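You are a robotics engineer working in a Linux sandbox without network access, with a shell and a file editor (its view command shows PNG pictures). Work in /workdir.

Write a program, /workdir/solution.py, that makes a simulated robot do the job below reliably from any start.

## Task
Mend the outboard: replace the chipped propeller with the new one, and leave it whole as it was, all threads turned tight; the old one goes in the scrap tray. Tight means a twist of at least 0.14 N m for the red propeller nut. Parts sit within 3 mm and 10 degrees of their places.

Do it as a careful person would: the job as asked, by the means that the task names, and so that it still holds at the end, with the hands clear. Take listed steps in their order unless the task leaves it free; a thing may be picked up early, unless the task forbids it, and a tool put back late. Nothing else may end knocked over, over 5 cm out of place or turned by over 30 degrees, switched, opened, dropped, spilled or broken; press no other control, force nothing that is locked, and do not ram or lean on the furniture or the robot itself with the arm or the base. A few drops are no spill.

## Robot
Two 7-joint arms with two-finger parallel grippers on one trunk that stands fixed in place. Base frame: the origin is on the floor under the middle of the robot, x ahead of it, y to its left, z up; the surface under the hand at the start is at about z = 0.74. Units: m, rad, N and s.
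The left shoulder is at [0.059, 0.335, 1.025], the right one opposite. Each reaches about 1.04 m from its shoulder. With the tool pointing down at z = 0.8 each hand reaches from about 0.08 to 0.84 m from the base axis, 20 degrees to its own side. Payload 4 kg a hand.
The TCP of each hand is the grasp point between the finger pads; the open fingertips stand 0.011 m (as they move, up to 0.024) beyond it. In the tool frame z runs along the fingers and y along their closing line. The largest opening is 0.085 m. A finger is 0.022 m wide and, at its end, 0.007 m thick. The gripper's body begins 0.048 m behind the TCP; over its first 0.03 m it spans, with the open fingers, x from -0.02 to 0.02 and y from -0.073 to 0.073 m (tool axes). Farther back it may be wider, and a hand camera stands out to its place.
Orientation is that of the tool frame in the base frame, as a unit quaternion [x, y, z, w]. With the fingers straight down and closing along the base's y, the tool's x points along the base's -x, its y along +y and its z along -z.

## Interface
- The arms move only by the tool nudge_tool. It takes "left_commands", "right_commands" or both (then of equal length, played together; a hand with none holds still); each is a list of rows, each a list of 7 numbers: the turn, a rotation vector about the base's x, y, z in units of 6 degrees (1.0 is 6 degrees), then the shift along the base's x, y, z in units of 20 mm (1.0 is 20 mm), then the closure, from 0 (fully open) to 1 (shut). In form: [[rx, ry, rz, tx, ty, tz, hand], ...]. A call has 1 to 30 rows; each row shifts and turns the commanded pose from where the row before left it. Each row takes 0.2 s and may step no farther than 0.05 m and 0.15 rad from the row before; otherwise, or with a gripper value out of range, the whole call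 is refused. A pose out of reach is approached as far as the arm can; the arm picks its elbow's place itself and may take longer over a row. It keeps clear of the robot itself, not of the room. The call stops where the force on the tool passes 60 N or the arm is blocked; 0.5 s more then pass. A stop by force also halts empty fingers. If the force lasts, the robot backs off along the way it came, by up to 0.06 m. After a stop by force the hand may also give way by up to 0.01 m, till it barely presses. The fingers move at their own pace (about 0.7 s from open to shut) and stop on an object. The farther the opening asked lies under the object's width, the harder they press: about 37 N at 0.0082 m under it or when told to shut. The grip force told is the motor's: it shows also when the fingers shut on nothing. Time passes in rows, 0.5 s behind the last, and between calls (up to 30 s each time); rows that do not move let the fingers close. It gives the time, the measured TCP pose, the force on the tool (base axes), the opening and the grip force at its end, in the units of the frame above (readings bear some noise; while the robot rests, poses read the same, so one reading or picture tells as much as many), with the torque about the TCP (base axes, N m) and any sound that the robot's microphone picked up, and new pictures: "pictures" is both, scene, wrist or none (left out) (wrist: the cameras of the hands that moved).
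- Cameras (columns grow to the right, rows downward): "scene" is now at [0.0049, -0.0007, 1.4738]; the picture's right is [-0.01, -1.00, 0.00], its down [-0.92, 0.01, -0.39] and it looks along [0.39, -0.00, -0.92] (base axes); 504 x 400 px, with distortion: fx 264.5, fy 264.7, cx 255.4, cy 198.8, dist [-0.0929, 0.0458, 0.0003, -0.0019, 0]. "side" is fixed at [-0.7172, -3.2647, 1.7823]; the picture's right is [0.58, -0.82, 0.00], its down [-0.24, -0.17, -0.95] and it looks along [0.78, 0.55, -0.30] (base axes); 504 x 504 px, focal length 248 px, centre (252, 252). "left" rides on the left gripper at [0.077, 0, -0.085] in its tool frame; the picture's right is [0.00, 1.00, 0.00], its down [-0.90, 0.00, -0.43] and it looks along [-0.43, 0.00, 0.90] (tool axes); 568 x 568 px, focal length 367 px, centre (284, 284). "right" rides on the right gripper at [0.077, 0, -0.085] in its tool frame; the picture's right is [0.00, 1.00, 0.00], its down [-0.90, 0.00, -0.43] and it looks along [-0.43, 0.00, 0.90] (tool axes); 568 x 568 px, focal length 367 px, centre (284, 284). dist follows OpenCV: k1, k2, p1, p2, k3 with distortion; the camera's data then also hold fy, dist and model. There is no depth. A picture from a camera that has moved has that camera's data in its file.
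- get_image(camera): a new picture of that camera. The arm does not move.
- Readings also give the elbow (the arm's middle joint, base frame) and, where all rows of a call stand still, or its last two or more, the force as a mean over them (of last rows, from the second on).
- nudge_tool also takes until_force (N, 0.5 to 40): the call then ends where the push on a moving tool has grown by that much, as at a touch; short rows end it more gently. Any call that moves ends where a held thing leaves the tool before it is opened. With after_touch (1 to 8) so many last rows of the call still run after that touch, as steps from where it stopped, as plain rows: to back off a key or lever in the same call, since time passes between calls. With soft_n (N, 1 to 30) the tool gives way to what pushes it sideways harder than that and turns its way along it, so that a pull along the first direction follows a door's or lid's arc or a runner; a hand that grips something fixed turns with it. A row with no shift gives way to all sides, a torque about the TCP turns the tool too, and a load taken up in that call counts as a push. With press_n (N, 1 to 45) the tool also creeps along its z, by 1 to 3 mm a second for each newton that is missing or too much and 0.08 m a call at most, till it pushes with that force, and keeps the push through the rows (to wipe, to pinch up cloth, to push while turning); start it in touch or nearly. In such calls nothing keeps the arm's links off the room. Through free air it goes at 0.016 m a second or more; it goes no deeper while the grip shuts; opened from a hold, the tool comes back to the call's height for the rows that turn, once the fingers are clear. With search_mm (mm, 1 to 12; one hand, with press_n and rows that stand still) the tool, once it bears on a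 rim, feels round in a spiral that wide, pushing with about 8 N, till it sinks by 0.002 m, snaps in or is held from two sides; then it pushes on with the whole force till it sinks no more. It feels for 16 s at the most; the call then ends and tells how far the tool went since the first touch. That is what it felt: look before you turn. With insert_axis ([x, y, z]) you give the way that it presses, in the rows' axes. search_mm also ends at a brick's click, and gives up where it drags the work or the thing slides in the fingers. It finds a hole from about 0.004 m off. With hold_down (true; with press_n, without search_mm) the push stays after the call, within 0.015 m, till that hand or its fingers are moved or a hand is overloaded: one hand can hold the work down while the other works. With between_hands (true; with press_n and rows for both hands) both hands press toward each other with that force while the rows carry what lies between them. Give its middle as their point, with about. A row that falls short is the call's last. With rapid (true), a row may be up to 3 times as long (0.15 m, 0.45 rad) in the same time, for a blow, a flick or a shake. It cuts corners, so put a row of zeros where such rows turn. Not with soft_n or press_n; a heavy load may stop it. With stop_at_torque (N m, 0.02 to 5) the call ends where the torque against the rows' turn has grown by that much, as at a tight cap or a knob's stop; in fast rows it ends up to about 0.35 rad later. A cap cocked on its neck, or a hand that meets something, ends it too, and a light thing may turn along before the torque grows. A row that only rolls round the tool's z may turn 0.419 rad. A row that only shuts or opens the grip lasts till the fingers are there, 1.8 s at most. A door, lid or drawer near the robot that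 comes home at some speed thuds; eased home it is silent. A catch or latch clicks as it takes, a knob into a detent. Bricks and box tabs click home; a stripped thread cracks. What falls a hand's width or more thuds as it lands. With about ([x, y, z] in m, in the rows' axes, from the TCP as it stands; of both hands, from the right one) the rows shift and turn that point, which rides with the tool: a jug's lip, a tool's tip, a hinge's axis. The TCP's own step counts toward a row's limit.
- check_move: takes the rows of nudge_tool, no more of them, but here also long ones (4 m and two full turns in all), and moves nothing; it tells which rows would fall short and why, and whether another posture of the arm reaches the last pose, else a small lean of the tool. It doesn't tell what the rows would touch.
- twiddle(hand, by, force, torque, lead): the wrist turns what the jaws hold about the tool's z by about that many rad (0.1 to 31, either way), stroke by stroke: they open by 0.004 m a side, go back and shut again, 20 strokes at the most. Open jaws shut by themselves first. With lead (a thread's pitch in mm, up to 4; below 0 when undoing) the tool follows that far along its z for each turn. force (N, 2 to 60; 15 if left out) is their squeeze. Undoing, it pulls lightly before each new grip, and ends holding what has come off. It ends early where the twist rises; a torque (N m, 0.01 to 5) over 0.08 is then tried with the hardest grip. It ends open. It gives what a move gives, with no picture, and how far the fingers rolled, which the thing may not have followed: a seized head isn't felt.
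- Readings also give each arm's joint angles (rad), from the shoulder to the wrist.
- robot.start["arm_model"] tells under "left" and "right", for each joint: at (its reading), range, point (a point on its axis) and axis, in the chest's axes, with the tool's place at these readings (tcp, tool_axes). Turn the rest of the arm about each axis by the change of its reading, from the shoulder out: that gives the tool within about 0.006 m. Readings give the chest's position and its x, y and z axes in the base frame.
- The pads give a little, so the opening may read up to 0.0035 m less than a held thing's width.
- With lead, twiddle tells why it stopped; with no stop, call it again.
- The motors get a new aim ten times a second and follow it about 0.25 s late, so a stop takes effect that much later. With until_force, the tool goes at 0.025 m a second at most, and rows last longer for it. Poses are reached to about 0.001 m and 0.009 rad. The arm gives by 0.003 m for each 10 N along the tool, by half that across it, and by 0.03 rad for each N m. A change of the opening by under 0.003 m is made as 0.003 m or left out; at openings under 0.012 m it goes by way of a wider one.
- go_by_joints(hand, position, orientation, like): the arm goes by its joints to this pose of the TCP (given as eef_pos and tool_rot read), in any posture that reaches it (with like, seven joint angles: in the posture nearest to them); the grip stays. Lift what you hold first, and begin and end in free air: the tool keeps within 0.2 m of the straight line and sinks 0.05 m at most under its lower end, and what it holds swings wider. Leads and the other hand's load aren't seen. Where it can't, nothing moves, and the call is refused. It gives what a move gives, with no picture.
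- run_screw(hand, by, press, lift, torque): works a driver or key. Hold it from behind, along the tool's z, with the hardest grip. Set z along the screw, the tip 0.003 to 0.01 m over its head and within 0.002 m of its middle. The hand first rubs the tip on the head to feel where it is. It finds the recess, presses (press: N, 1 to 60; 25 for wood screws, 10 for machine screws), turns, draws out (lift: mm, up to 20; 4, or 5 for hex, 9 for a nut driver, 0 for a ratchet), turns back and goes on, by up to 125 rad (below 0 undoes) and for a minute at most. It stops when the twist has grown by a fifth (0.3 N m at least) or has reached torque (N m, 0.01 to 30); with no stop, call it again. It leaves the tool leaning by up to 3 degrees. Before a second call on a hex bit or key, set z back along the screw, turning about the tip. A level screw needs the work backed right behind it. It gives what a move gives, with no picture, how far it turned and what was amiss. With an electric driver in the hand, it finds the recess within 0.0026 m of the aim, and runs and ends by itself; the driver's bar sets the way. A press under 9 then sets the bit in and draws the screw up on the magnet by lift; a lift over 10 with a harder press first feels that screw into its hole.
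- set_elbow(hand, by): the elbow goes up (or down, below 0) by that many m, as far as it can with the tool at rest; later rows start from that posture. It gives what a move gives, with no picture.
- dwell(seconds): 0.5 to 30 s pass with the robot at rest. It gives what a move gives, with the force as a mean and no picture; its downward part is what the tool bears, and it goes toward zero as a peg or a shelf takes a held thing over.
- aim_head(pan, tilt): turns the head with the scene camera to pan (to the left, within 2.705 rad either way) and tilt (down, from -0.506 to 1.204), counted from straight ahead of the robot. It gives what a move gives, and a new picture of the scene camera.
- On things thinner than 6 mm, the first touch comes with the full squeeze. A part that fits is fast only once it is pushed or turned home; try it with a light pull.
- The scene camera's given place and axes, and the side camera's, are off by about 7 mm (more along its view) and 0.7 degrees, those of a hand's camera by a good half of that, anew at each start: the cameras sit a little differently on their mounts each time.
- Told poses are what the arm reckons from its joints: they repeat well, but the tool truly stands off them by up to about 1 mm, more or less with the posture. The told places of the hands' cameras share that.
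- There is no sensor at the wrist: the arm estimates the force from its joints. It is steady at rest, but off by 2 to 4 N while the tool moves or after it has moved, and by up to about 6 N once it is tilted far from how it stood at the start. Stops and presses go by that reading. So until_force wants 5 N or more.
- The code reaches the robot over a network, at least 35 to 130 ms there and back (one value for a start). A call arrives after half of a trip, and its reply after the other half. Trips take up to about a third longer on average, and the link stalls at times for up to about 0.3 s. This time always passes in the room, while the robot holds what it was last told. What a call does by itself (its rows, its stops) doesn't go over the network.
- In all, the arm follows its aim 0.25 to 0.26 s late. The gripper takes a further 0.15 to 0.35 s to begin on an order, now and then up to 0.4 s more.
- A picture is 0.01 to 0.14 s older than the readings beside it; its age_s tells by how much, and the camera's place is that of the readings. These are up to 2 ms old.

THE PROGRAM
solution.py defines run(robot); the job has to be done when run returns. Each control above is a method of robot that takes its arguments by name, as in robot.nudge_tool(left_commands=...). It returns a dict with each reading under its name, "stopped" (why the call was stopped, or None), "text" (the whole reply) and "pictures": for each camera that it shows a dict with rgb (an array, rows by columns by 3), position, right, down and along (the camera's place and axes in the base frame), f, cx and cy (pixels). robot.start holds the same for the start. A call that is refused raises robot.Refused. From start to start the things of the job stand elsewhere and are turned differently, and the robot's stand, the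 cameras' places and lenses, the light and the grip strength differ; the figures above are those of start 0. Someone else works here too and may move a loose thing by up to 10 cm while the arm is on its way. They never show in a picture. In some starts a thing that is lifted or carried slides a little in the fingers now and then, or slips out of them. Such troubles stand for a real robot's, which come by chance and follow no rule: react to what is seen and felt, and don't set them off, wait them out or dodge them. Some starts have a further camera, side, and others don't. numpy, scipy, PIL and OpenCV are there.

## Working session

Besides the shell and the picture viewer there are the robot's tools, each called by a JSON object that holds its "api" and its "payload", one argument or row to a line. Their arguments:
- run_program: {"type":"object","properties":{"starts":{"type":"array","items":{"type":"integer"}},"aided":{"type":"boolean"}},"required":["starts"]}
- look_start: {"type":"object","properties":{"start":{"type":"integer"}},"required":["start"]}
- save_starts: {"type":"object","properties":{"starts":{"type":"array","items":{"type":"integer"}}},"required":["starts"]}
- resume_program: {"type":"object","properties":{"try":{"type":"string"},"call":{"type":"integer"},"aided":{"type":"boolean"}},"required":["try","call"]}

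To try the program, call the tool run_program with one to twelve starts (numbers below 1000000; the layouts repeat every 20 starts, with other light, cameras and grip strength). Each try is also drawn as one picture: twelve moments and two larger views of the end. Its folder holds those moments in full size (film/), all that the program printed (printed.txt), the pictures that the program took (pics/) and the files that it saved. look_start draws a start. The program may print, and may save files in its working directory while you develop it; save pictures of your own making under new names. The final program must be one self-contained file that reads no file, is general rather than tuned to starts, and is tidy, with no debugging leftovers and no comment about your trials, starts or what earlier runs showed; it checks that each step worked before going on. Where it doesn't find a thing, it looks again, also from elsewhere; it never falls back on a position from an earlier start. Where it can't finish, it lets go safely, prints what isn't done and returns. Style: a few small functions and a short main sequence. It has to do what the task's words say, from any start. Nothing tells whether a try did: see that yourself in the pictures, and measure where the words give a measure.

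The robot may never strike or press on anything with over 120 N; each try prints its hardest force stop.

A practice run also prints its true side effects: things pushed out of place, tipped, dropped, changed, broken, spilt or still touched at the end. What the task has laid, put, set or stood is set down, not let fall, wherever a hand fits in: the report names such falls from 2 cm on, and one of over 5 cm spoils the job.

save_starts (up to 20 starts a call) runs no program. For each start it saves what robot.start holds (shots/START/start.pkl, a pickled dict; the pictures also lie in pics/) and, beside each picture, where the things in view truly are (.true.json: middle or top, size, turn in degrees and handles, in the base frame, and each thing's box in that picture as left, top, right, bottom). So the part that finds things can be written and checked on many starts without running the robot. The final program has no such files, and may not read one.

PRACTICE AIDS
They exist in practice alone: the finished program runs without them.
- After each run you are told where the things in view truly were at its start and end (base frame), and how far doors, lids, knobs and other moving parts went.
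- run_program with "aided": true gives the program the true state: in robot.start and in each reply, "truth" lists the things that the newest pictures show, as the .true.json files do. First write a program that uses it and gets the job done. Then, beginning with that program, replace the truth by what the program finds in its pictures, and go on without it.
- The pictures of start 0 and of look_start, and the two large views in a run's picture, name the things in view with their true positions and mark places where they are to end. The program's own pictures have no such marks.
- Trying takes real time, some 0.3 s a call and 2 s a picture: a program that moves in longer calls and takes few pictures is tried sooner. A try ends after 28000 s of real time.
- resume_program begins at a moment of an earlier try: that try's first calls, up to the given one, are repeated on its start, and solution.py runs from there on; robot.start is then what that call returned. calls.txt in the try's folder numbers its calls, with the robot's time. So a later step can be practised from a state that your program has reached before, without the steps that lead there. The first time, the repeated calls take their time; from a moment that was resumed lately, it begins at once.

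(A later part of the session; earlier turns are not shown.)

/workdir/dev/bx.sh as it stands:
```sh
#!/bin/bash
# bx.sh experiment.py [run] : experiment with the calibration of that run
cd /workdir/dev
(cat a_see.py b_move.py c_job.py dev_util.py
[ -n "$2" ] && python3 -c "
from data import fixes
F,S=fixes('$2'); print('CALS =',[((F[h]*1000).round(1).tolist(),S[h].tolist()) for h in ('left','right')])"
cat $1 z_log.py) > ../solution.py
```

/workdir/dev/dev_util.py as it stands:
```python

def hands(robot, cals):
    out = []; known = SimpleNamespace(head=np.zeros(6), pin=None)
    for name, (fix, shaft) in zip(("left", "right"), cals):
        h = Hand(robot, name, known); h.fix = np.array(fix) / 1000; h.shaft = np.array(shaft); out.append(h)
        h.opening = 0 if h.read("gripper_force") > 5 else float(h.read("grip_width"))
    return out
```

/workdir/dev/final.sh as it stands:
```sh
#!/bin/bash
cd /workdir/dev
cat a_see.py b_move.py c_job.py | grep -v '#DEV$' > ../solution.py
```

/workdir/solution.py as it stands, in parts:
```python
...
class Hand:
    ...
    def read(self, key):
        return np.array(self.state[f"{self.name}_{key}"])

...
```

{"api": "resume_program", "payload": {
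  "try": "061_start305",
  "call": 63,
  "aided": true
}}

```text
start 305: the program ran to its end; ended at 1130 s after 285 calls; force stops 0; side effects: none; picture: runs/068_start305/film.png
truly, at the start (base frame, m): new propeller middle [0.459, 0.261, 0.757], turned -121.0 degrees; zinc anode middle [0.423, -0.005, 0.877], turned -90.0 degrees; red propeller nut middle [0.423, -0.005, 0.893], turned -90.0 degrees; chipped propeller middle [0.423, -0.005, 0.845], turned -90.0 degrees; scrap tray top [0.423, -0.267, 0.743], turned 90.0 degrees; scrap tray middle [0.423, -0.267, 0.755], turned -90.0 degrees; electric outboard leaflet middle [0.707, -0.093, 0.873], turned -87.0 degrees
truly, at the end (base frame, m): new propeller middle [0.423, -0.005, 0.845], turned -90.0 degrees; brass thrust washer middle [0.422, -0.005, 0.866], turned -90.0 degrees; zinc anode middle [0.422, -0.005, 0.877], turned -90.0 degrees; red propeller nut middle [0.423, -0.005, 0.893], turned -30.0 degrees; chipped propeller middle [0.416, -0.255, 0.761], turned -89.0 degrees; scrap tray top [0.423, -0.267, 0.743], turned 90.0 degrees; scrap tray middle [0.423, -0.267, 0.755], turned -90.0 degrees; remote receiver middle [0.563, -0.57, 0.752], turned 0.0 degrees; distributor cap middle [0.513, 0.62, 0.79], turned -90.0 degrees; decoy wing middle [0.316, -0.66, 0.759], turned 0.0 degrees; electric outboard leaflet middle [0.707, -0.093, 0.873], turned -87.0 degrees; battery hatch middle [0.563, -0.705, 0.752], turned -90.0 degrees
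The nut: it stood on its edge.
The nut: it lay upside down.
Done.
```

```bash
cd /workdir/dev && ./bx.sh x13.py 061_start309
```

```text
(no output)
```

{"api": "resume_program", "payload": {
  "try": "061_start309",
  "call": 63,
  "aided": true
}}

```text
start 309: the program ran to its end; ended at 1199 s after 310 calls; force stops 0; side effects: none; picture: runs/069_start309/film.png
truly, at the start (base frame, m): new propeller middle [0.45, 0.252, 0.757], turned 34.0 degrees; zinc anode middle [0.473, 0.045, 0.877], turned -90.0 degrees; red propeller nut middle [0.473, 0.045, 0.893], turned -90.0 degrees; chipped propeller middle [0.473, 0.045, 0.845], turned -90.0 degrees; scrap tray top [0.473, -0.217, 0.743], turned 90.0 degrees; electric outboard leaflet middle [0.717, 0.132, 0.873], turned -102.0 degrees; scrap tray middle [0.473, -0.217, 0.755], turned -90.0 degrees
truly, at the end (base frame, m): new propeller middle [0.473, 0.044, 0.845], turned 90.0 degrees; brass thrust washer middle [0.472, 0.045, 0.866], turned -45.0 degrees; zinc anode middle [0.472, 0.045, 0.877], turned -90.0 degrees; red propeller nut middle [0.473, 0.045, 0.893], turned -89.0 degrees; chipped propeller middle [0.471, -0.199, 0.761], turned -90.0 degrees; scrap tray top [0.473, -0.217, 0.743], turned 90.0 degrees; scrap tray middle [0.473, -0.217, 0.755], turned -90.0 degrees; distributor cap middle [0.563, 0.67, 0.79], turned -90.0 degrees; remote receiver middle [0.613, -0.52, 0.752], turned 0.0 degrees; decoy wing middle [0.366, -0.61, 0.759], turned 0.0 degrees; electric outboard leaflet middle [0.717, 0.132, 0.873], turned -102.0 degrees
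The nut: it stood on its edge.
The nut: it lay upside down.
The washer: it has slipped from the fingers.
The washer: it has slipped from the fingers.
Done.
```

```bash
cd /workdir && dev/final.sh && cp solution.py dev/final_2.py && python3 -m pyflakes solution.py 2>&1 | head; python3 -c "import ast;ast.parse(open('solution.py').read())"; awk 'length>120' solution.py | wc -l; grep -n "DEV\|truth\|open(" solution.py; diff dev/final_1.py solution.py
```

```text
python3.13: No module named pyflakes
0
74a75,76
> UPTURNED = NUT._replace(good=0.5, rims=np.vstack([
>     ring(0.0158, 0.0178, ALL, 0.0015), ring(0.016, 0.006, NEAR, 0.0015), ring(0.0045, 0.019, n=24)]))
177,180c179,182
< def search(pic, rims, near, reach, step=0.002, lean=0.0):
<     """The best pose, and its match, with x, y, z and yaw within their reach of this one."""
<     offsets = [np.arange(-r, r + 1e-6, s) for r, s in zip([*reach, 0, 0], [step, step, step, 0.1, 1, 1])]
<     poses = near + np.stack(np.meshgrid(*offsets), -1).reshape(-1, 6)
---
> def search(pic, rims, near, reach, step=0.002, yaws=(-0.35, 0, 0.35), lean=0.0):
>     """The best pose, and its match, with x, y and z within their reach of this one."""
>     offsets = [np.arange(-r, r + 1e-6, step) for r in reach]
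>     poses = near + np.stack(np.meshgrid(*offsets, yaws, 0, 0), -1).reshape(-1, 6)
184c186
<     spread, found = [*np.minimum(reach[:3], step), 0.03, lean, lean], []
---
>     spread, found = [*np.minimum(reach, step), 0.03, lean, lean], []
472c474
<         pose, score = search(pic, NUT.rims, np.r_[guess, NUT.seat, 0, 0, 0], (0.02, 0.02, 0.02, 0))
---
>         pose, score = search(pic, NUT.rims, np.r_[guess, NUT.seat, 0, 0, 0], (0.02, 0.02, 0.02))
498c500
<         pose = sighted(hand, part, np.r_[hand.shaft, part.seat, 0, 0, 0], (0, 0, SHAFT_TIP - part.seat + 0.002, 0))
---
>         pose = sighted(hand, part, np.r_[hand.shaft, part.seat, 0, 0, 0], (0, 0, SHAFT_TIP - part.seat + 0.002))
524c526
<             pose = sighted(hand, part._replace(good=GOOD), np.array([x, y, BENCH, 0, 0, 0]), (0.14, 0.14, 0, 0))
---
>             pose = sighted(hand, part._replace(good=GOOD), np.array([x, y, BENCH, 0, 0, 0]), (0.14, 0.14, 0))
551c553
<     pose, score = search(pic, part.rims, expected, (0.008, 0.008, 0.01, 0), lean=0.05)
---
>     pose, score = search(pic, part.rims, expected, (0.008, 0.008, 0.01), lean=0.05)
562c564,565
<         pose, score = search(pic, TRAY, np.r_[near, BENCH, QUARTER, 0, 0], (0.15, 0.15, 0, 0.6), step=0.005)
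---
>         pose, score = search(pic, TRAY, np.r_[near, BENCH, QUARTER, 0, 0], (0.15, 0.15, 0),
>                              step=0.005, yaws=np.linspace(-0.6, 0.6, 13))
576c579
<     if part is NUT:
---
>     if part is NUT or part is UPTURNED:
589c592
<     pose = sighted(hand, part._replace(good=0.8 * part.good), pose, (0.008, 0.008, 0.006, 0))
---
>     pose = sighted(hand, part._replace(good=0.8 * part.good), pose, (0.008, 0.008, 0.006))
626,627c629,630
<     """Draw the part up the shaft till its underside is at this height."""
<     if hand.feel_to(z + hand.hold, force=40 if part is OLD or part is NEW else 12):
---
>     """Draw the part up the shaft till its underside is at least at this height."""
>     if hand.pos[2] < z + hand.hold and hand.feel_to(z + hand.hold, force=40 if part is OLD or part is NEW else 12):
646,663d648
< def take_fallen(hand, part, pose):
<     """Lift the chipped propeller as it lies; push a small part that stands on its edge over."""
<     yaw = grip_yaw(hand, OLD, pose, 0)
<     hand.opening = 0.085 if part is OLD else 0.05
<     hand.go(np.r_[pose[:2], hand.pos[2]], yaw)
<     if hand.feel_to(BENCH + (0.032 if part is OLD else part.width + 0.013)):
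<         hand.rise(hand.pos[2] + 0.006)
<     if part is not OLD:
<         across = upright(yaw).apply([0, 0.045, 0])
<         hand.feel(across * np.sign(across[:2] @ (hand.shaft + part.side - pose[:2])))
<         raise Trouble("it stood on its edge")
<     hand.grip(0)
<     hand.hold = hand.pos[2] - BENCH
<     if not hand.gripping:
<         raise Trouble("it is not in the fingers")
<     hand.rise(CARRY + hand.hold)
< 
< 
684c669
<     return sighted(hand, part, np.r_[hand.pos[:2], z, 0, 0, 0], (0.02, 0.02, 0, 0))
---
>     return sighted(hand, part, np.r_[hand.pos[:2], z, 0, 0, 0], (0.02, 0.02, 0))
715c700
<         pose = sighted(hand, NUT, np.r_[hand.shaft, NUT.seat, 0, 0, 0], (0.002, 0.002, 0.012, 0), snap=0.003)
---
>         pose = sighted(hand, NUT, np.r_[hand.shaft, NUT.seat, 0, 0, 0], (0.002, 0.002, 0.012), snap=0.003)
752a738
>     with suppress(Trouble):
757a744,787
> # ---------------------------------------------------------------- fallen parts
> 
> def turn_over(hand):
>     """Turn the nut in the hand over, in two quarter turns that each lean the hand from side to side."""
>     spot = np.array([hand.shaft[0] - 0.135, max(hand.shaft[1], 0.03)])     # not too near the shoulder
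>     carry(hand, spot, -QUARTER)
>     set_down(hand)
>     try:
>         for lean, height, opening in [(-0.4, 0.015, 0), (1.15, 0.008, 0.055)] * 2:
>             hand.rise(BENCH + 0.07)
>             hand.lean = lean
>             hand.go(np.r_[spot - [0, 0.016 * np.sin(lean)], BENCH + 0.07], within=0.002)
>             hand.feel_to(BENCH + height + 0.016 * np.cos(lean))
>             hand.grip(opening)
>     finally:        # so far a lean may have flipped the wrist
>         hand.rise(BENCH + 0.15)
>         hand.lean = 0.0
>         hand.go(np.r_[spot, 1.06])
>         hand.go_by_joints(hand.pos, 0, ELBOW_OUT)
> 
> 
> def take_fallen(hand, part, pose, swivel):
>     """Lift the chipped propeller as it lies; turn the nut over, or topple a part that stands on its edge."""
>     upturned = sighted(hand, UPTURNED, pose, (0.015, 0.015, 0)) if part is NUT else None
>     if upturned is not None:
>         take(hand, UPTURNED, upturned, swivel)
>         turn_over(hand)
>         raise Trouble("it lay upside down")
>     yaw = grip_yaw(hand, OLD, pose, 0)
>     hand.opening = 0.085 if part is OLD else 0.05
>     hand.go(np.r_[pose[:2], hand.pos[2]], yaw)
>     if hand.feel_to(BENCH + (0.032 if part is OLD else part.width + 0.013)):
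>         hand.rise(hand.pos[2] + 0.006)
>     if part is not OLD:
>         across = upright(yaw).apply([0, 0.045, 0])
>         hand.feel(across * np.sign(across[:2] @ (hand.shaft + part.side - pose[:2])))
>         raise Trouble("it stood on its edge")
>     hand.grip(0)
>     hand.hold = hand.pos[2] - BENCH
>     if not hand.gripping:
>         raise Trouble("it is not in the fingers")
>     hand.rise(CARRY + hand.hold)
> 
> 
768c798
<                 take_fallen(hand, part, locate_fallen(hand, part, near))
---
>                 take_fallen(hand, part, locate_fallen(hand, part, near), swivel)
```

{"api": "run_program", "payload": {
  "starts": [412,413,414,415,416,417,418,419,420,421,422,423]
}}

```text
start 412: the program ran to its end; ended at 876 s after 237 calls; force stops 0; side effects: none; picture: runs/070_start412/film.png
truly, at the start (base frame, m): new propeller middle [0.366, 0.292, 0.757], turned 174.0 degrees; zinc anode middle [0.423, -0.005, 0.877], turned -90.0 degrees; red propeller nut middle [0.423, -0.005, 0.893], turned -90.0 degrees; chipped propeller middle [0.423, -0.005, 0.845], turned -90.0 degrees; scrap tray top [0.423, -0.267, 0.743], turned 90.0 degrees; scrap tray middle [0.423, -0.267, 0.755], turned -90.0 degrees
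truly, at the end (base frame, m): new propeller middle [0.423, -0.006, 0.845], turned -90.0 degrees; brass thrust washer middle [0.422, -0.005, 0.866], turned -90.0 degrees; zinc anode middle [0.423, -0.004, 0.877], turned -86.0 degrees; red propeller nut middle [0.423, -0.005, 0.893], turned -92.0 degrees; chipped propeller middle [0.421, -0.256, 0.761], turned -90.0 degrees; scrap tray top [0.423, -0.267, 0.743], turned 90.0 degrees; scrap tray middle [0.423, -0.267, 0.755], turned -90.0 degrees; remote receiver middle [0.563, -0.57, 0.752], turned 0.0 degrees; distributor cap middle [0.513, 0.62, 0.79], turned -90.0 degrees; decoy wing middle [0.316, -0.66, 0.759], turned 0.0 degrees; electric outboard leaflet middle [0.692, 0.052, 0.873], turned -96.0 degrees; battery hatch middle [0.563, -0.705, 0.752], turned -90.0 degrees
The anode: it is no longer there.
The new propeller is on, the nut is tight, and the chipped one is in the scrap tray.

start 413: the program ran to its end; ended at 902 s after 238 calls; force stops 0; side effects: none; picture: runs/070_start413/film.png
truly, at the start (base frame, m): new propeller middle [0.567, 0.21, 0.757], turned 163.0 degrees; brass thrust washer middle [0.423, -0.105, 0.866], turned -90.0 degrees; zinc anode middle [0.423, -0.105, 0.877], turned -90.0 degrees; red propeller nut middle [0.423, -0.105, 0.893], turned -90.0 degrees; chipped propeller middle [0.423, -0.105, 0.845], turned -90.0 degrees; scrap tray top [0.423, -0.367, 0.743], turned 90.0 degrees; scrap tray middle [0.423, -0.367, 0.755], turned -90.0 degrees; electric outboard leaflet middle [0.698, -0.161, 0.873], turned -86.0 degrees
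truly, at the end (base frame, m): new propeller middle [0.423, -0.105, 0.845], turned -93.0 degrees; brass thrust washer middle [0.423, -0.105, 0.866], turned -93.0 degrees; zinc anode middle [0.423, -0.105, 0.877], turned -91.0 degrees; red propeller nut middle [0.423, -0.105, 0.893], turned -32.0 degrees; chipped propeller middle [0.42, -0.359, 0.761], turned -90.0 degrees; scrap tray top [0.423, -0.367, 0.743], turned 90.0 degrees; scrap tray middle [0.423, -0.367, 0.755], turned -90.0 degrees; remote receiver middle [0.563, -0.67, 0.752], turned 0.0 degrees; distributor cap middle [0.513, 0.52, 0.79], turned -90.0 degrees; decoy wing middle [0.316, -0.76, 0.759], turned 0.0 degrees; electric outboard leaflet middle [0.698, -0.161, 0.873], turned -86.0 degrees; battery hatch middle [0.563, -0.805, 0.752], turned -90.0 degrees
The new propeller: it is no longer there.
The new propeller is on, the nut is tight, and the chipped one is in the scrap tray.

start 414: the program ran to its end; ended at 870 s after 232 calls; force stops 0; side effects: none; picture: runs/070_start414/film.png
truly, at the start (base frame, m): new propeller middle [0.493, 0.197, 0.757], turned 40.0 degrees; zinc anode middle [0.473, 0.045, 0.877], turned -90.0 degrees; red propeller nut middle [0.473, 0.045, 0.893], turned -90.0 degrees; chipped propeller middle [0.473, 0.045, 0.845], turned -90.0 degrees; scrap tray top [0.473, -0.217, 0.743], turned 90.0 degrees; electric outboard leaflet middle [0.75, 0.061, 0.873], turned -87.0 degrees
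truly, at the end (base frame, m): new propeller middle [0.473, 0.045, 0.845], turned 91.0 degrees; brass thrust washer middle [0.473, 0.046, 0.866], turned -90.0 degrees; zinc anode middle [0.472, 0.046, 0.877], turned -90.0 degrees; red propeller nut middle [0.473, 0.045, 0.893], turned -90.0 degrees; chipped propeller middle [0.476, -0.212, 0.761], turned -90.0 degrees; scrap tray top [0.473, -0.217, 0.743], turned 90.0 degrees; scrap tray middle [0.473, -0.217, 0.755], turned -90.0 degrees; distributor cap middle [0.563, 0.67, 0.79], turned -90.0 degrees; remote receiver middle [0.613, -0.52, 0.752], turned 0.0 degrees; decoy wing middle [0.366, -0.61, 0.759], turned 0.0 degrees
The new propeller is on, the nut is tight, and the chipped one is in the scrap tray.

start 415: the program ran to its end; ended at 861 s after 229 calls; force stops 0; side effects: none; picture: runs/070_start415/film.png
truly, at the start (base frame, m): new propeller middle [0.389, 0.128, 0.757], turned -175.0 degrees; zinc anode middle [0.423, -0.055, 0.877], turned -90.0 degrees; red propeller nut middle [0.423, -0.055, 0.893], turned -90.0 degrees; chipped propeller middle [0.423, -0.055, 0.845], turned -90.0 degrees; scrap tray top [0.423, -0.317, 0.743], turned 90.0 degrees; electric outboard leaflet middle [0.69, -0.14, 0.873], turned -87.0 degrees; scrap tray middle [0.423, -0.317, 0.755], turned -90.0 degrees
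truly, at the end (base frame, m): new propeller middle [0.423, -0.055, 0.845], turned -89.0 degrees; brass thrust washer middle [0.423, -0.054, 0.866], turned -90.0 degrees; zinc anode middle [0.423, -0.054, 0.877], turned -90.0 degrees; red propeller nut middle [0.423, -0.055, 0.893], turned -91.0 degrees; chipped propeller middle [0.421, -0.308, 0.761], turned -90.0 degrees; scrap tray top [0.423, -0.317, 0.743], turned 90.0 degrees; scrap tray middle [0.423, -0.317, 0.755], turned -90.0 degrees; remote receiver middle [0.563, -0.62, 0.752], turned 0.0 degrees; distributor cap middle [0.513, 0.57, 0.79], turned -90.0 degrees; decoy wing middle [0.316, -0.71, 0.759], turned 0.0 degrees; electric outboard leaflet middle [0.69, -0.14, 0.873], turned -87.0 degrees; battery hatch middle [0.563, -0.755, 0.752], turned -90.0 degrees
The new propeller is on, the nut is tight, and the chipped one is in the scrap tray.

start 416: the program ran to its end; ended at 941 s after 255 calls; force stops 0; side effects: none; picture: runs/070_start416/film.png
truly, at the start (base frame, m): new propeller middle [0.433, 0.291, 0.757], turned 74.0 degrees; zinc anode middle [0.473, 0.045, 0.877], turned -90.0 degrees; red propeller nut middle [0.473, 0.045, 0.893], turned -90.0 degrees; chipped propeller middle [0.473, 0.045, 0.845], turned -90.0 degrees; scrap tray top [0.473, -0.217, 0.743], turned 90.0 degrees
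truly, at the end (base frame, m): new propeller middle [0.473, 0.045, 0.845], turned 90.0 degrees; brass thrust washer middle [0.473, 0.045, 0.866], turned -89.0 degrees; zinc anode middle [0.473, 0.045, 0.877], turned -89.0 degrees; red propeller nut middle [0.473, 0.045, 0.893], turned -83.0 degrees; chipped propeller middle [0.477, -0.208, 0.761], turned -92.0 degrees; scrap tray top [0.473, -0.217, 0.743], turned 90.0 degrees; scrap tray middle [0.473, -0.217, 0.755], turned -90.0 degrees; distributor cap middle [0.563, 0.67, 0.79], turned -90.0 degrees; remote receiver middle [0.613, -0.52, 0.752], turned 0.0 degrees; electric outboard leaflet middle [0.668, -0.068, 0.873], turned -89.0 degrees; decoy wing middle [0.366, -0.61, 0.759], turned 0.0 degrees
The chipped propeller: it has slipped from the fingers.
The new propeller: it is no longer there.
The new propeller is on, the nut is tight, and the chipped one is in the scrap tray.

start 417: the program ran to its end; ended at 866 s after 226 calls; force stops 0; side effects: none; picture: runs/070_start417/film.png
truly, at the start (base frame, m): new propeller middle [0.466, 0.205, 0.757], turned 102.0 degrees; zinc anode middle [0.473, -0.005, 0.877], turned -90.0 degrees; red propeller nut middle [0.473, -0.005, 0.893], turned -90.0 degrees; chipped propeller middle [0.473, -0.005, 0.845], turned -90.0 degrees; scrap tray top [0.473, -0.267, 0.743], turned 90.0 degrees; scrap tray middle [0.473, -0.267, 0.755], turned -90.0 degrees
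truly, at the end (base frame, m): new propeller middle [0.473, -0.005, 0.845], turned 90.0 degrees; brass thrust washer middle [0.472, -0.005, 0.866], turned -90.0 degrees; zinc anode middle [0.473, -0.004, 0.877], turned -90.0 degrees; red propeller nut middle [0.473, -0.005, 0.893], turned -91.0 degrees; chipped propeller middle [0.473, -0.261, 0.761], turned -90.0 degrees; scrap tray top [0.473, -0.267, 0.743], turned 90.0 degrees; scrap tray middle [0.473, -0.267, 0.755], turned -90.0 degrees; distributor cap middle [0.563, 0.62, 0.79], turned -90.0 degrees; remote receiver middle [0.613, -0.57, 0.752], turned 0.0 degrees; decoy wing middle [0.366, -0.66, 0.759], turned 0.0 degrees
The new propeller is on, the nut is tight, and the chipped one is in the scrap tray.

start 418: the program ran to its end; ended at 916 s after 254 calls; force stops 0; side effects: none; picture: runs/070_start418/film.png
truly, at the start (base frame, m): new propeller middle [0.418, 0.262, 0.757], turned -10.0 degrees; zinc anode middle [0.473, 0.045, 0.877], turned -90.0 degrees; red propeller nut middle [0.473, 0.045, 0.893], turned -90.0 degrees; chipped propeller middle [0.473, 0.045, 0.845], turned -90.0 degrees; scrap tray top [0.473, -0.217, 0.743], turned 90.0 degrees; scrap tray middle [0.473, -0.217, 0.755], turned -90.0 degrees; electric outboard leaflet middle [0.726, -0.008, 0.873], turned -81.0 degrees
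truly, at the end (base frame, m): new propeller middle [0.473, 0.044, 0.845], turned 90.0 degrees; brass thrust washer middle [0.472, 0.045, 0.866], turned -110.0 degrees; zinc anode middle [0.472, 0.045, 0.877], turned -90.0 degrees; red propeller nut middle [0.473, 0.045, 0.893], turned -90.0 degrees; chipped propeller middle [0.47, -0.21, 0.761], turned -91.0 degrees; scrap tray top [0.473, -0.217, 0.743], turned 90.0 degrees; scrap tray middle [0.473, -0.217, 0.755], turned -90.0 degrees; distributor cap middle [0.563, 0.67, 0.79], turned -90.0 degrees; remote receiver middle [0.613, -0.52, 0.752], turned 0.0 degrees; decoy wing middle [0.366, -0.61, 0.759], turned 0.0 degrees
The washer: it has slipped from the fingers.
The new propeller is on, the nut is tight, and the chipped one is in the scrap tray.

start 419: the program ran to its end; ended at 892 s after 243 calls; force stops 0; side effects: none; picture: runs/070_start419/film.png
truly, at the start (base frame, m): new propeller middle [0.457, 0.106, 0.757], turned 162.0 degrees; zinc anode middle [0.473, -0.105, 0.877], turned -90.0 degrees; red propeller nut middle [0.473, -0.105, 0.893], turned -90.0 degrees; chipped propeller middle [0.473, -0.105, 0.845], turned -90.0 degrees; scrap tray top [0.473, -0.367, 0.743], turned 90.0 degrees; scrap tray middle [0.473, -0.367, 0.755], turned -90.0 degrees; electric outboard leaflet middle [0.726, -0.198, 0.873], turned -83.0 degrees
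truly, at the end (base frame, m): new propeller middle [0.473, -0.106, 0.845], turned -91.0 degrees; brass thrust washer middle [0.473, -0.104, 0.866], turned -89.0 degrees; zinc anode middle [0.473, -0.105, 0.877], turned -91.0 degrees; red propeller nut middle [0.473, -0.105, 0.893], turned -88.0 degrees; chipped propeller middle [0.474, -0.362, 0.761], turned -89.0 degrees; scrap tray top [0.473, -0.367, 0.743], turned 90.0 degrees; scrap tray middle [0.473, -0.367, 0.755], turned -90.0 degrees; distributor cap middle [0.563, 0.52, 0.79], turned -90.0 degrees; remote receiver middle [0.613, -0.67, 0.752], turned 0.0 degrees; decoy wing middle [0.366, -0.76, 0.759], turned 0.0 degrees; electric outboard leaflet middle [0.726, -0.198, 0.873], turned -83.0 degrees
The anode: it is no longer there.
The new propeller is on, the nut is tight, and the chipped one is in the scrap tray.

start 420: the program ran to its end; ended at 872 s after 230 calls; force stops 0; side effects: none; picture: runs/070_start420/film.png
truly, at the start (base frame, m): new propeller middle [0.459, 0.179, 0.757], turned 160.0 degrees; zinc anode middle [0.423, -0.055, 0.877], turned -90.0 degrees; red propeller nut middle [0.423, -0.055, 0.893], turned -90.0 degrees; chipped propeller middle [0.423, -0.055, 0.845], turned -90.0 degrees; scrap tray top [0.423, -0.317, 0.743], turned 90.0 degrees; scrap tray middle [0.423, -0.317, 0.755], turned -90.0 degrees
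truly, at the end (base frame, m): new propeller middle [0.423, -0.055, 0.845], turned -90.0 degrees; brass thrust washer middle [0.422, -0.055, 0.866], turned -90.0 degrees; zinc anode middle [0.422, -0.055, 0.877], turned -90.0 degrees; red propeller nut middle [0.423, -0.055, 0.893], turned -90.0 degrees; chipped propeller middle [0.421, -0.309, 0.761], turned -90.0 degrees; scrap tray top [0.423, -0.317, 0.743], turned 90.0 degrees; scrap tray middle [0.423, -0.317, 0.755], turned -90.0 degrees; remote receiver middle [0.563, -0.62, 0.752], turned 0.0 degrees; distributor cap middle [0.513, 0.57, 0.79], turned -90.0 degrees; decoy wing middle [0.316, -0.71, 0.759], turned 0.0 degrees; electric outboard leaflet middle [0.681, -0.001, 0.873], turned -87.0 degrees; battery hatch middle [0.563, -0.755, 0.752], turned -90.0 degrees
The new propeller is on, the nut is tight, and the chipped one is in the scrap tray.

start 421: the program ran to its end; ended at 883 s after 236 calls; force stops 0; side effects: none; picture: runs/070_start421/film.png
truly, at the start (base frame, m): new propeller middle [0.37, 0.321, 0.757], turned -53.0 degrees; zinc anode middle [0.423, 0.095, 0.877], turned -90.0 degrees; red propeller nut middle [0.423, 0.095, 0.893], turned -90.0 degrees; chipped propeller middle [0.423, 0.095, 0.845], turned -90.0 degrees; scrap tray top [0.423, -0.167, 0.743], turned 90.0 degrees; scrap tray middle [0.423, -0.167, 0.755], turned -90.0 degrees; distributor cap middle [0.513, 0.72, 0.79], turned -90.0 degrees; electric outboard leaflet middle [0.701, 0.107, 0.873], turned -86.0 degrees
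truly, at the end (base frame, m): new propeller middle [0.423, 0.095, 0.845], turned -90.0 degrees; brass thrust washer middle [0.422, 0.095, 0.866], turned -90.0 degrees; zinc anode middle [0.422, 0.096, 0.877], turned -90.0 degrees; red propeller nut middle [0.423, 0.095, 0.893], turned -89.0 degrees; chipped propeller middle [0.422, -0.16, 0.761], turned -90.0 degrees; scrap tray top [0.423, -0.167, 0.743], turned 90.0 degrees; scrap tray middle [0.423, -0.167, 0.755], turned -90.0 degrees; remote receiver middle [0.563, -0.47, 0.752], turned 0.0 degrees; distributor cap middle [0.513, 0.72, 0.79], turned -90.0 degrees; decoy wing middle [0.316, -0.56, 0.759], turned 0.0 degrees; battery hatch middle [0.563, -0.605, 0.752], turned -90.0 degrees
The new propeller is on, the nut is tight, and the chipped one is in the scrap tray.

start 422: the program ran to its end; ended at 889 s after 245 calls; force stops 0; side effects: none; picture: runs/070_start422/film.png
truly, at the start (base frame, m): new propeller middle [0.438, 0.255, 0.757], turned 147.0 degrees; zinc anode middle [0.473, 0.045, 0.877], turned -90.0 degrees; red propeller nut middle [0.473, 0.045, 0.893], turned -90.0 degrees; chipped propeller middle [0.473, 0.045, 0.845], turned -90.0 degrees; scrap tray top [0.473, -0.217, 0.743], turned 90.0 degrees; electric outboard leaflet middle [0.693, 0.145, 0.873], turned -94.0 degrees
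truly, at the end (base frame, m): new propeller middle [0.473, 0.044, 0.845], turned 90.0 degrees; brass thrust washer middle [0.472, 0.045, 0.866], turned -90.0 degrees; zinc anode middle [0.472, 0.045, 0.877], turned -93.0 degrees; red propeller nut middle [0.473, 0.045, 0.893], turned -89.0 degrees; chipped propeller middle [0.473, -0.206, 0.761], turned -89.0 degrees; scrap tray top [0.473, -0.217, 0.743], turned 90.0 degrees; scrap tray middle [0.473, -0.217, 0.755], turned -90.0 degrees; distributor cap middle [0.563, 0.67, 0.79], turned -90.0 degrees; remote receiver middle [0.613, -0.52, 0.752], turned 0.0 degrees; decoy wing middle [0.366, -0.61, 0.759], turned 0.0 degrees; electric outboard leaflet middle [0.693, 0.145, 0.873], turned -94.0 degrees
The anode: it is no longer there.
The new propeller is on, the nut is tight, and the chipped one is in the scrap tray.

start 423: the program ran to its end; ended at 890 s after 235 calls; force stops 0; side effects: none; picture: runs/070_start423/film.png
truly, at the start (base frame, m): new propeller middle [0.564, 0.236, 0.757], turned -41.0 degrees; brass thrust washer middle [0.623, -0.005, 0.866], turned -90.0 degrees; zinc anode middle [0.623, -0.005, 0.877], turned -90.0 degrees; red propeller nut middle [0.623, -0.005, 0.893], turned -90.0 degrees; chipped propeller middle [0.623, -0.005, 0.845], turned -90.0 degrees; scrap tray top [0.623, -0.267, 0.743], turned 90.0 degrees; scrap tray middle [0.623, -0.267, 0.755], turned -90.0 degrees
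truly, at the end (base frame, m): new propeller middle [0.623, -0.005, 0.845], turned -91.0 degrees; brass thrust washer middle [0.623, -0.005, 0.866], turned -91.0 degrees; zinc anode middle [0.623, -0.005, 0.877], turned -96.0 degrees; red propeller nut middle [0.623, -0.005, 0.893], turned -91.0 degrees; chipped propeller middle [0.625, -0.26, 0.761], turned -91.0 degrees; scrap tray top [0.623, -0.267, 0.743], turned 90.0 degrees; scrap tray middle [0.623, -0.267, 0.755], turned -90.0 degrees; decoy wing middle [0.516, -0.66, 0.759], turned 0.0 degrees
The new propeller is on, the nut is tight, and the chipped one is in the scrap tray.
```

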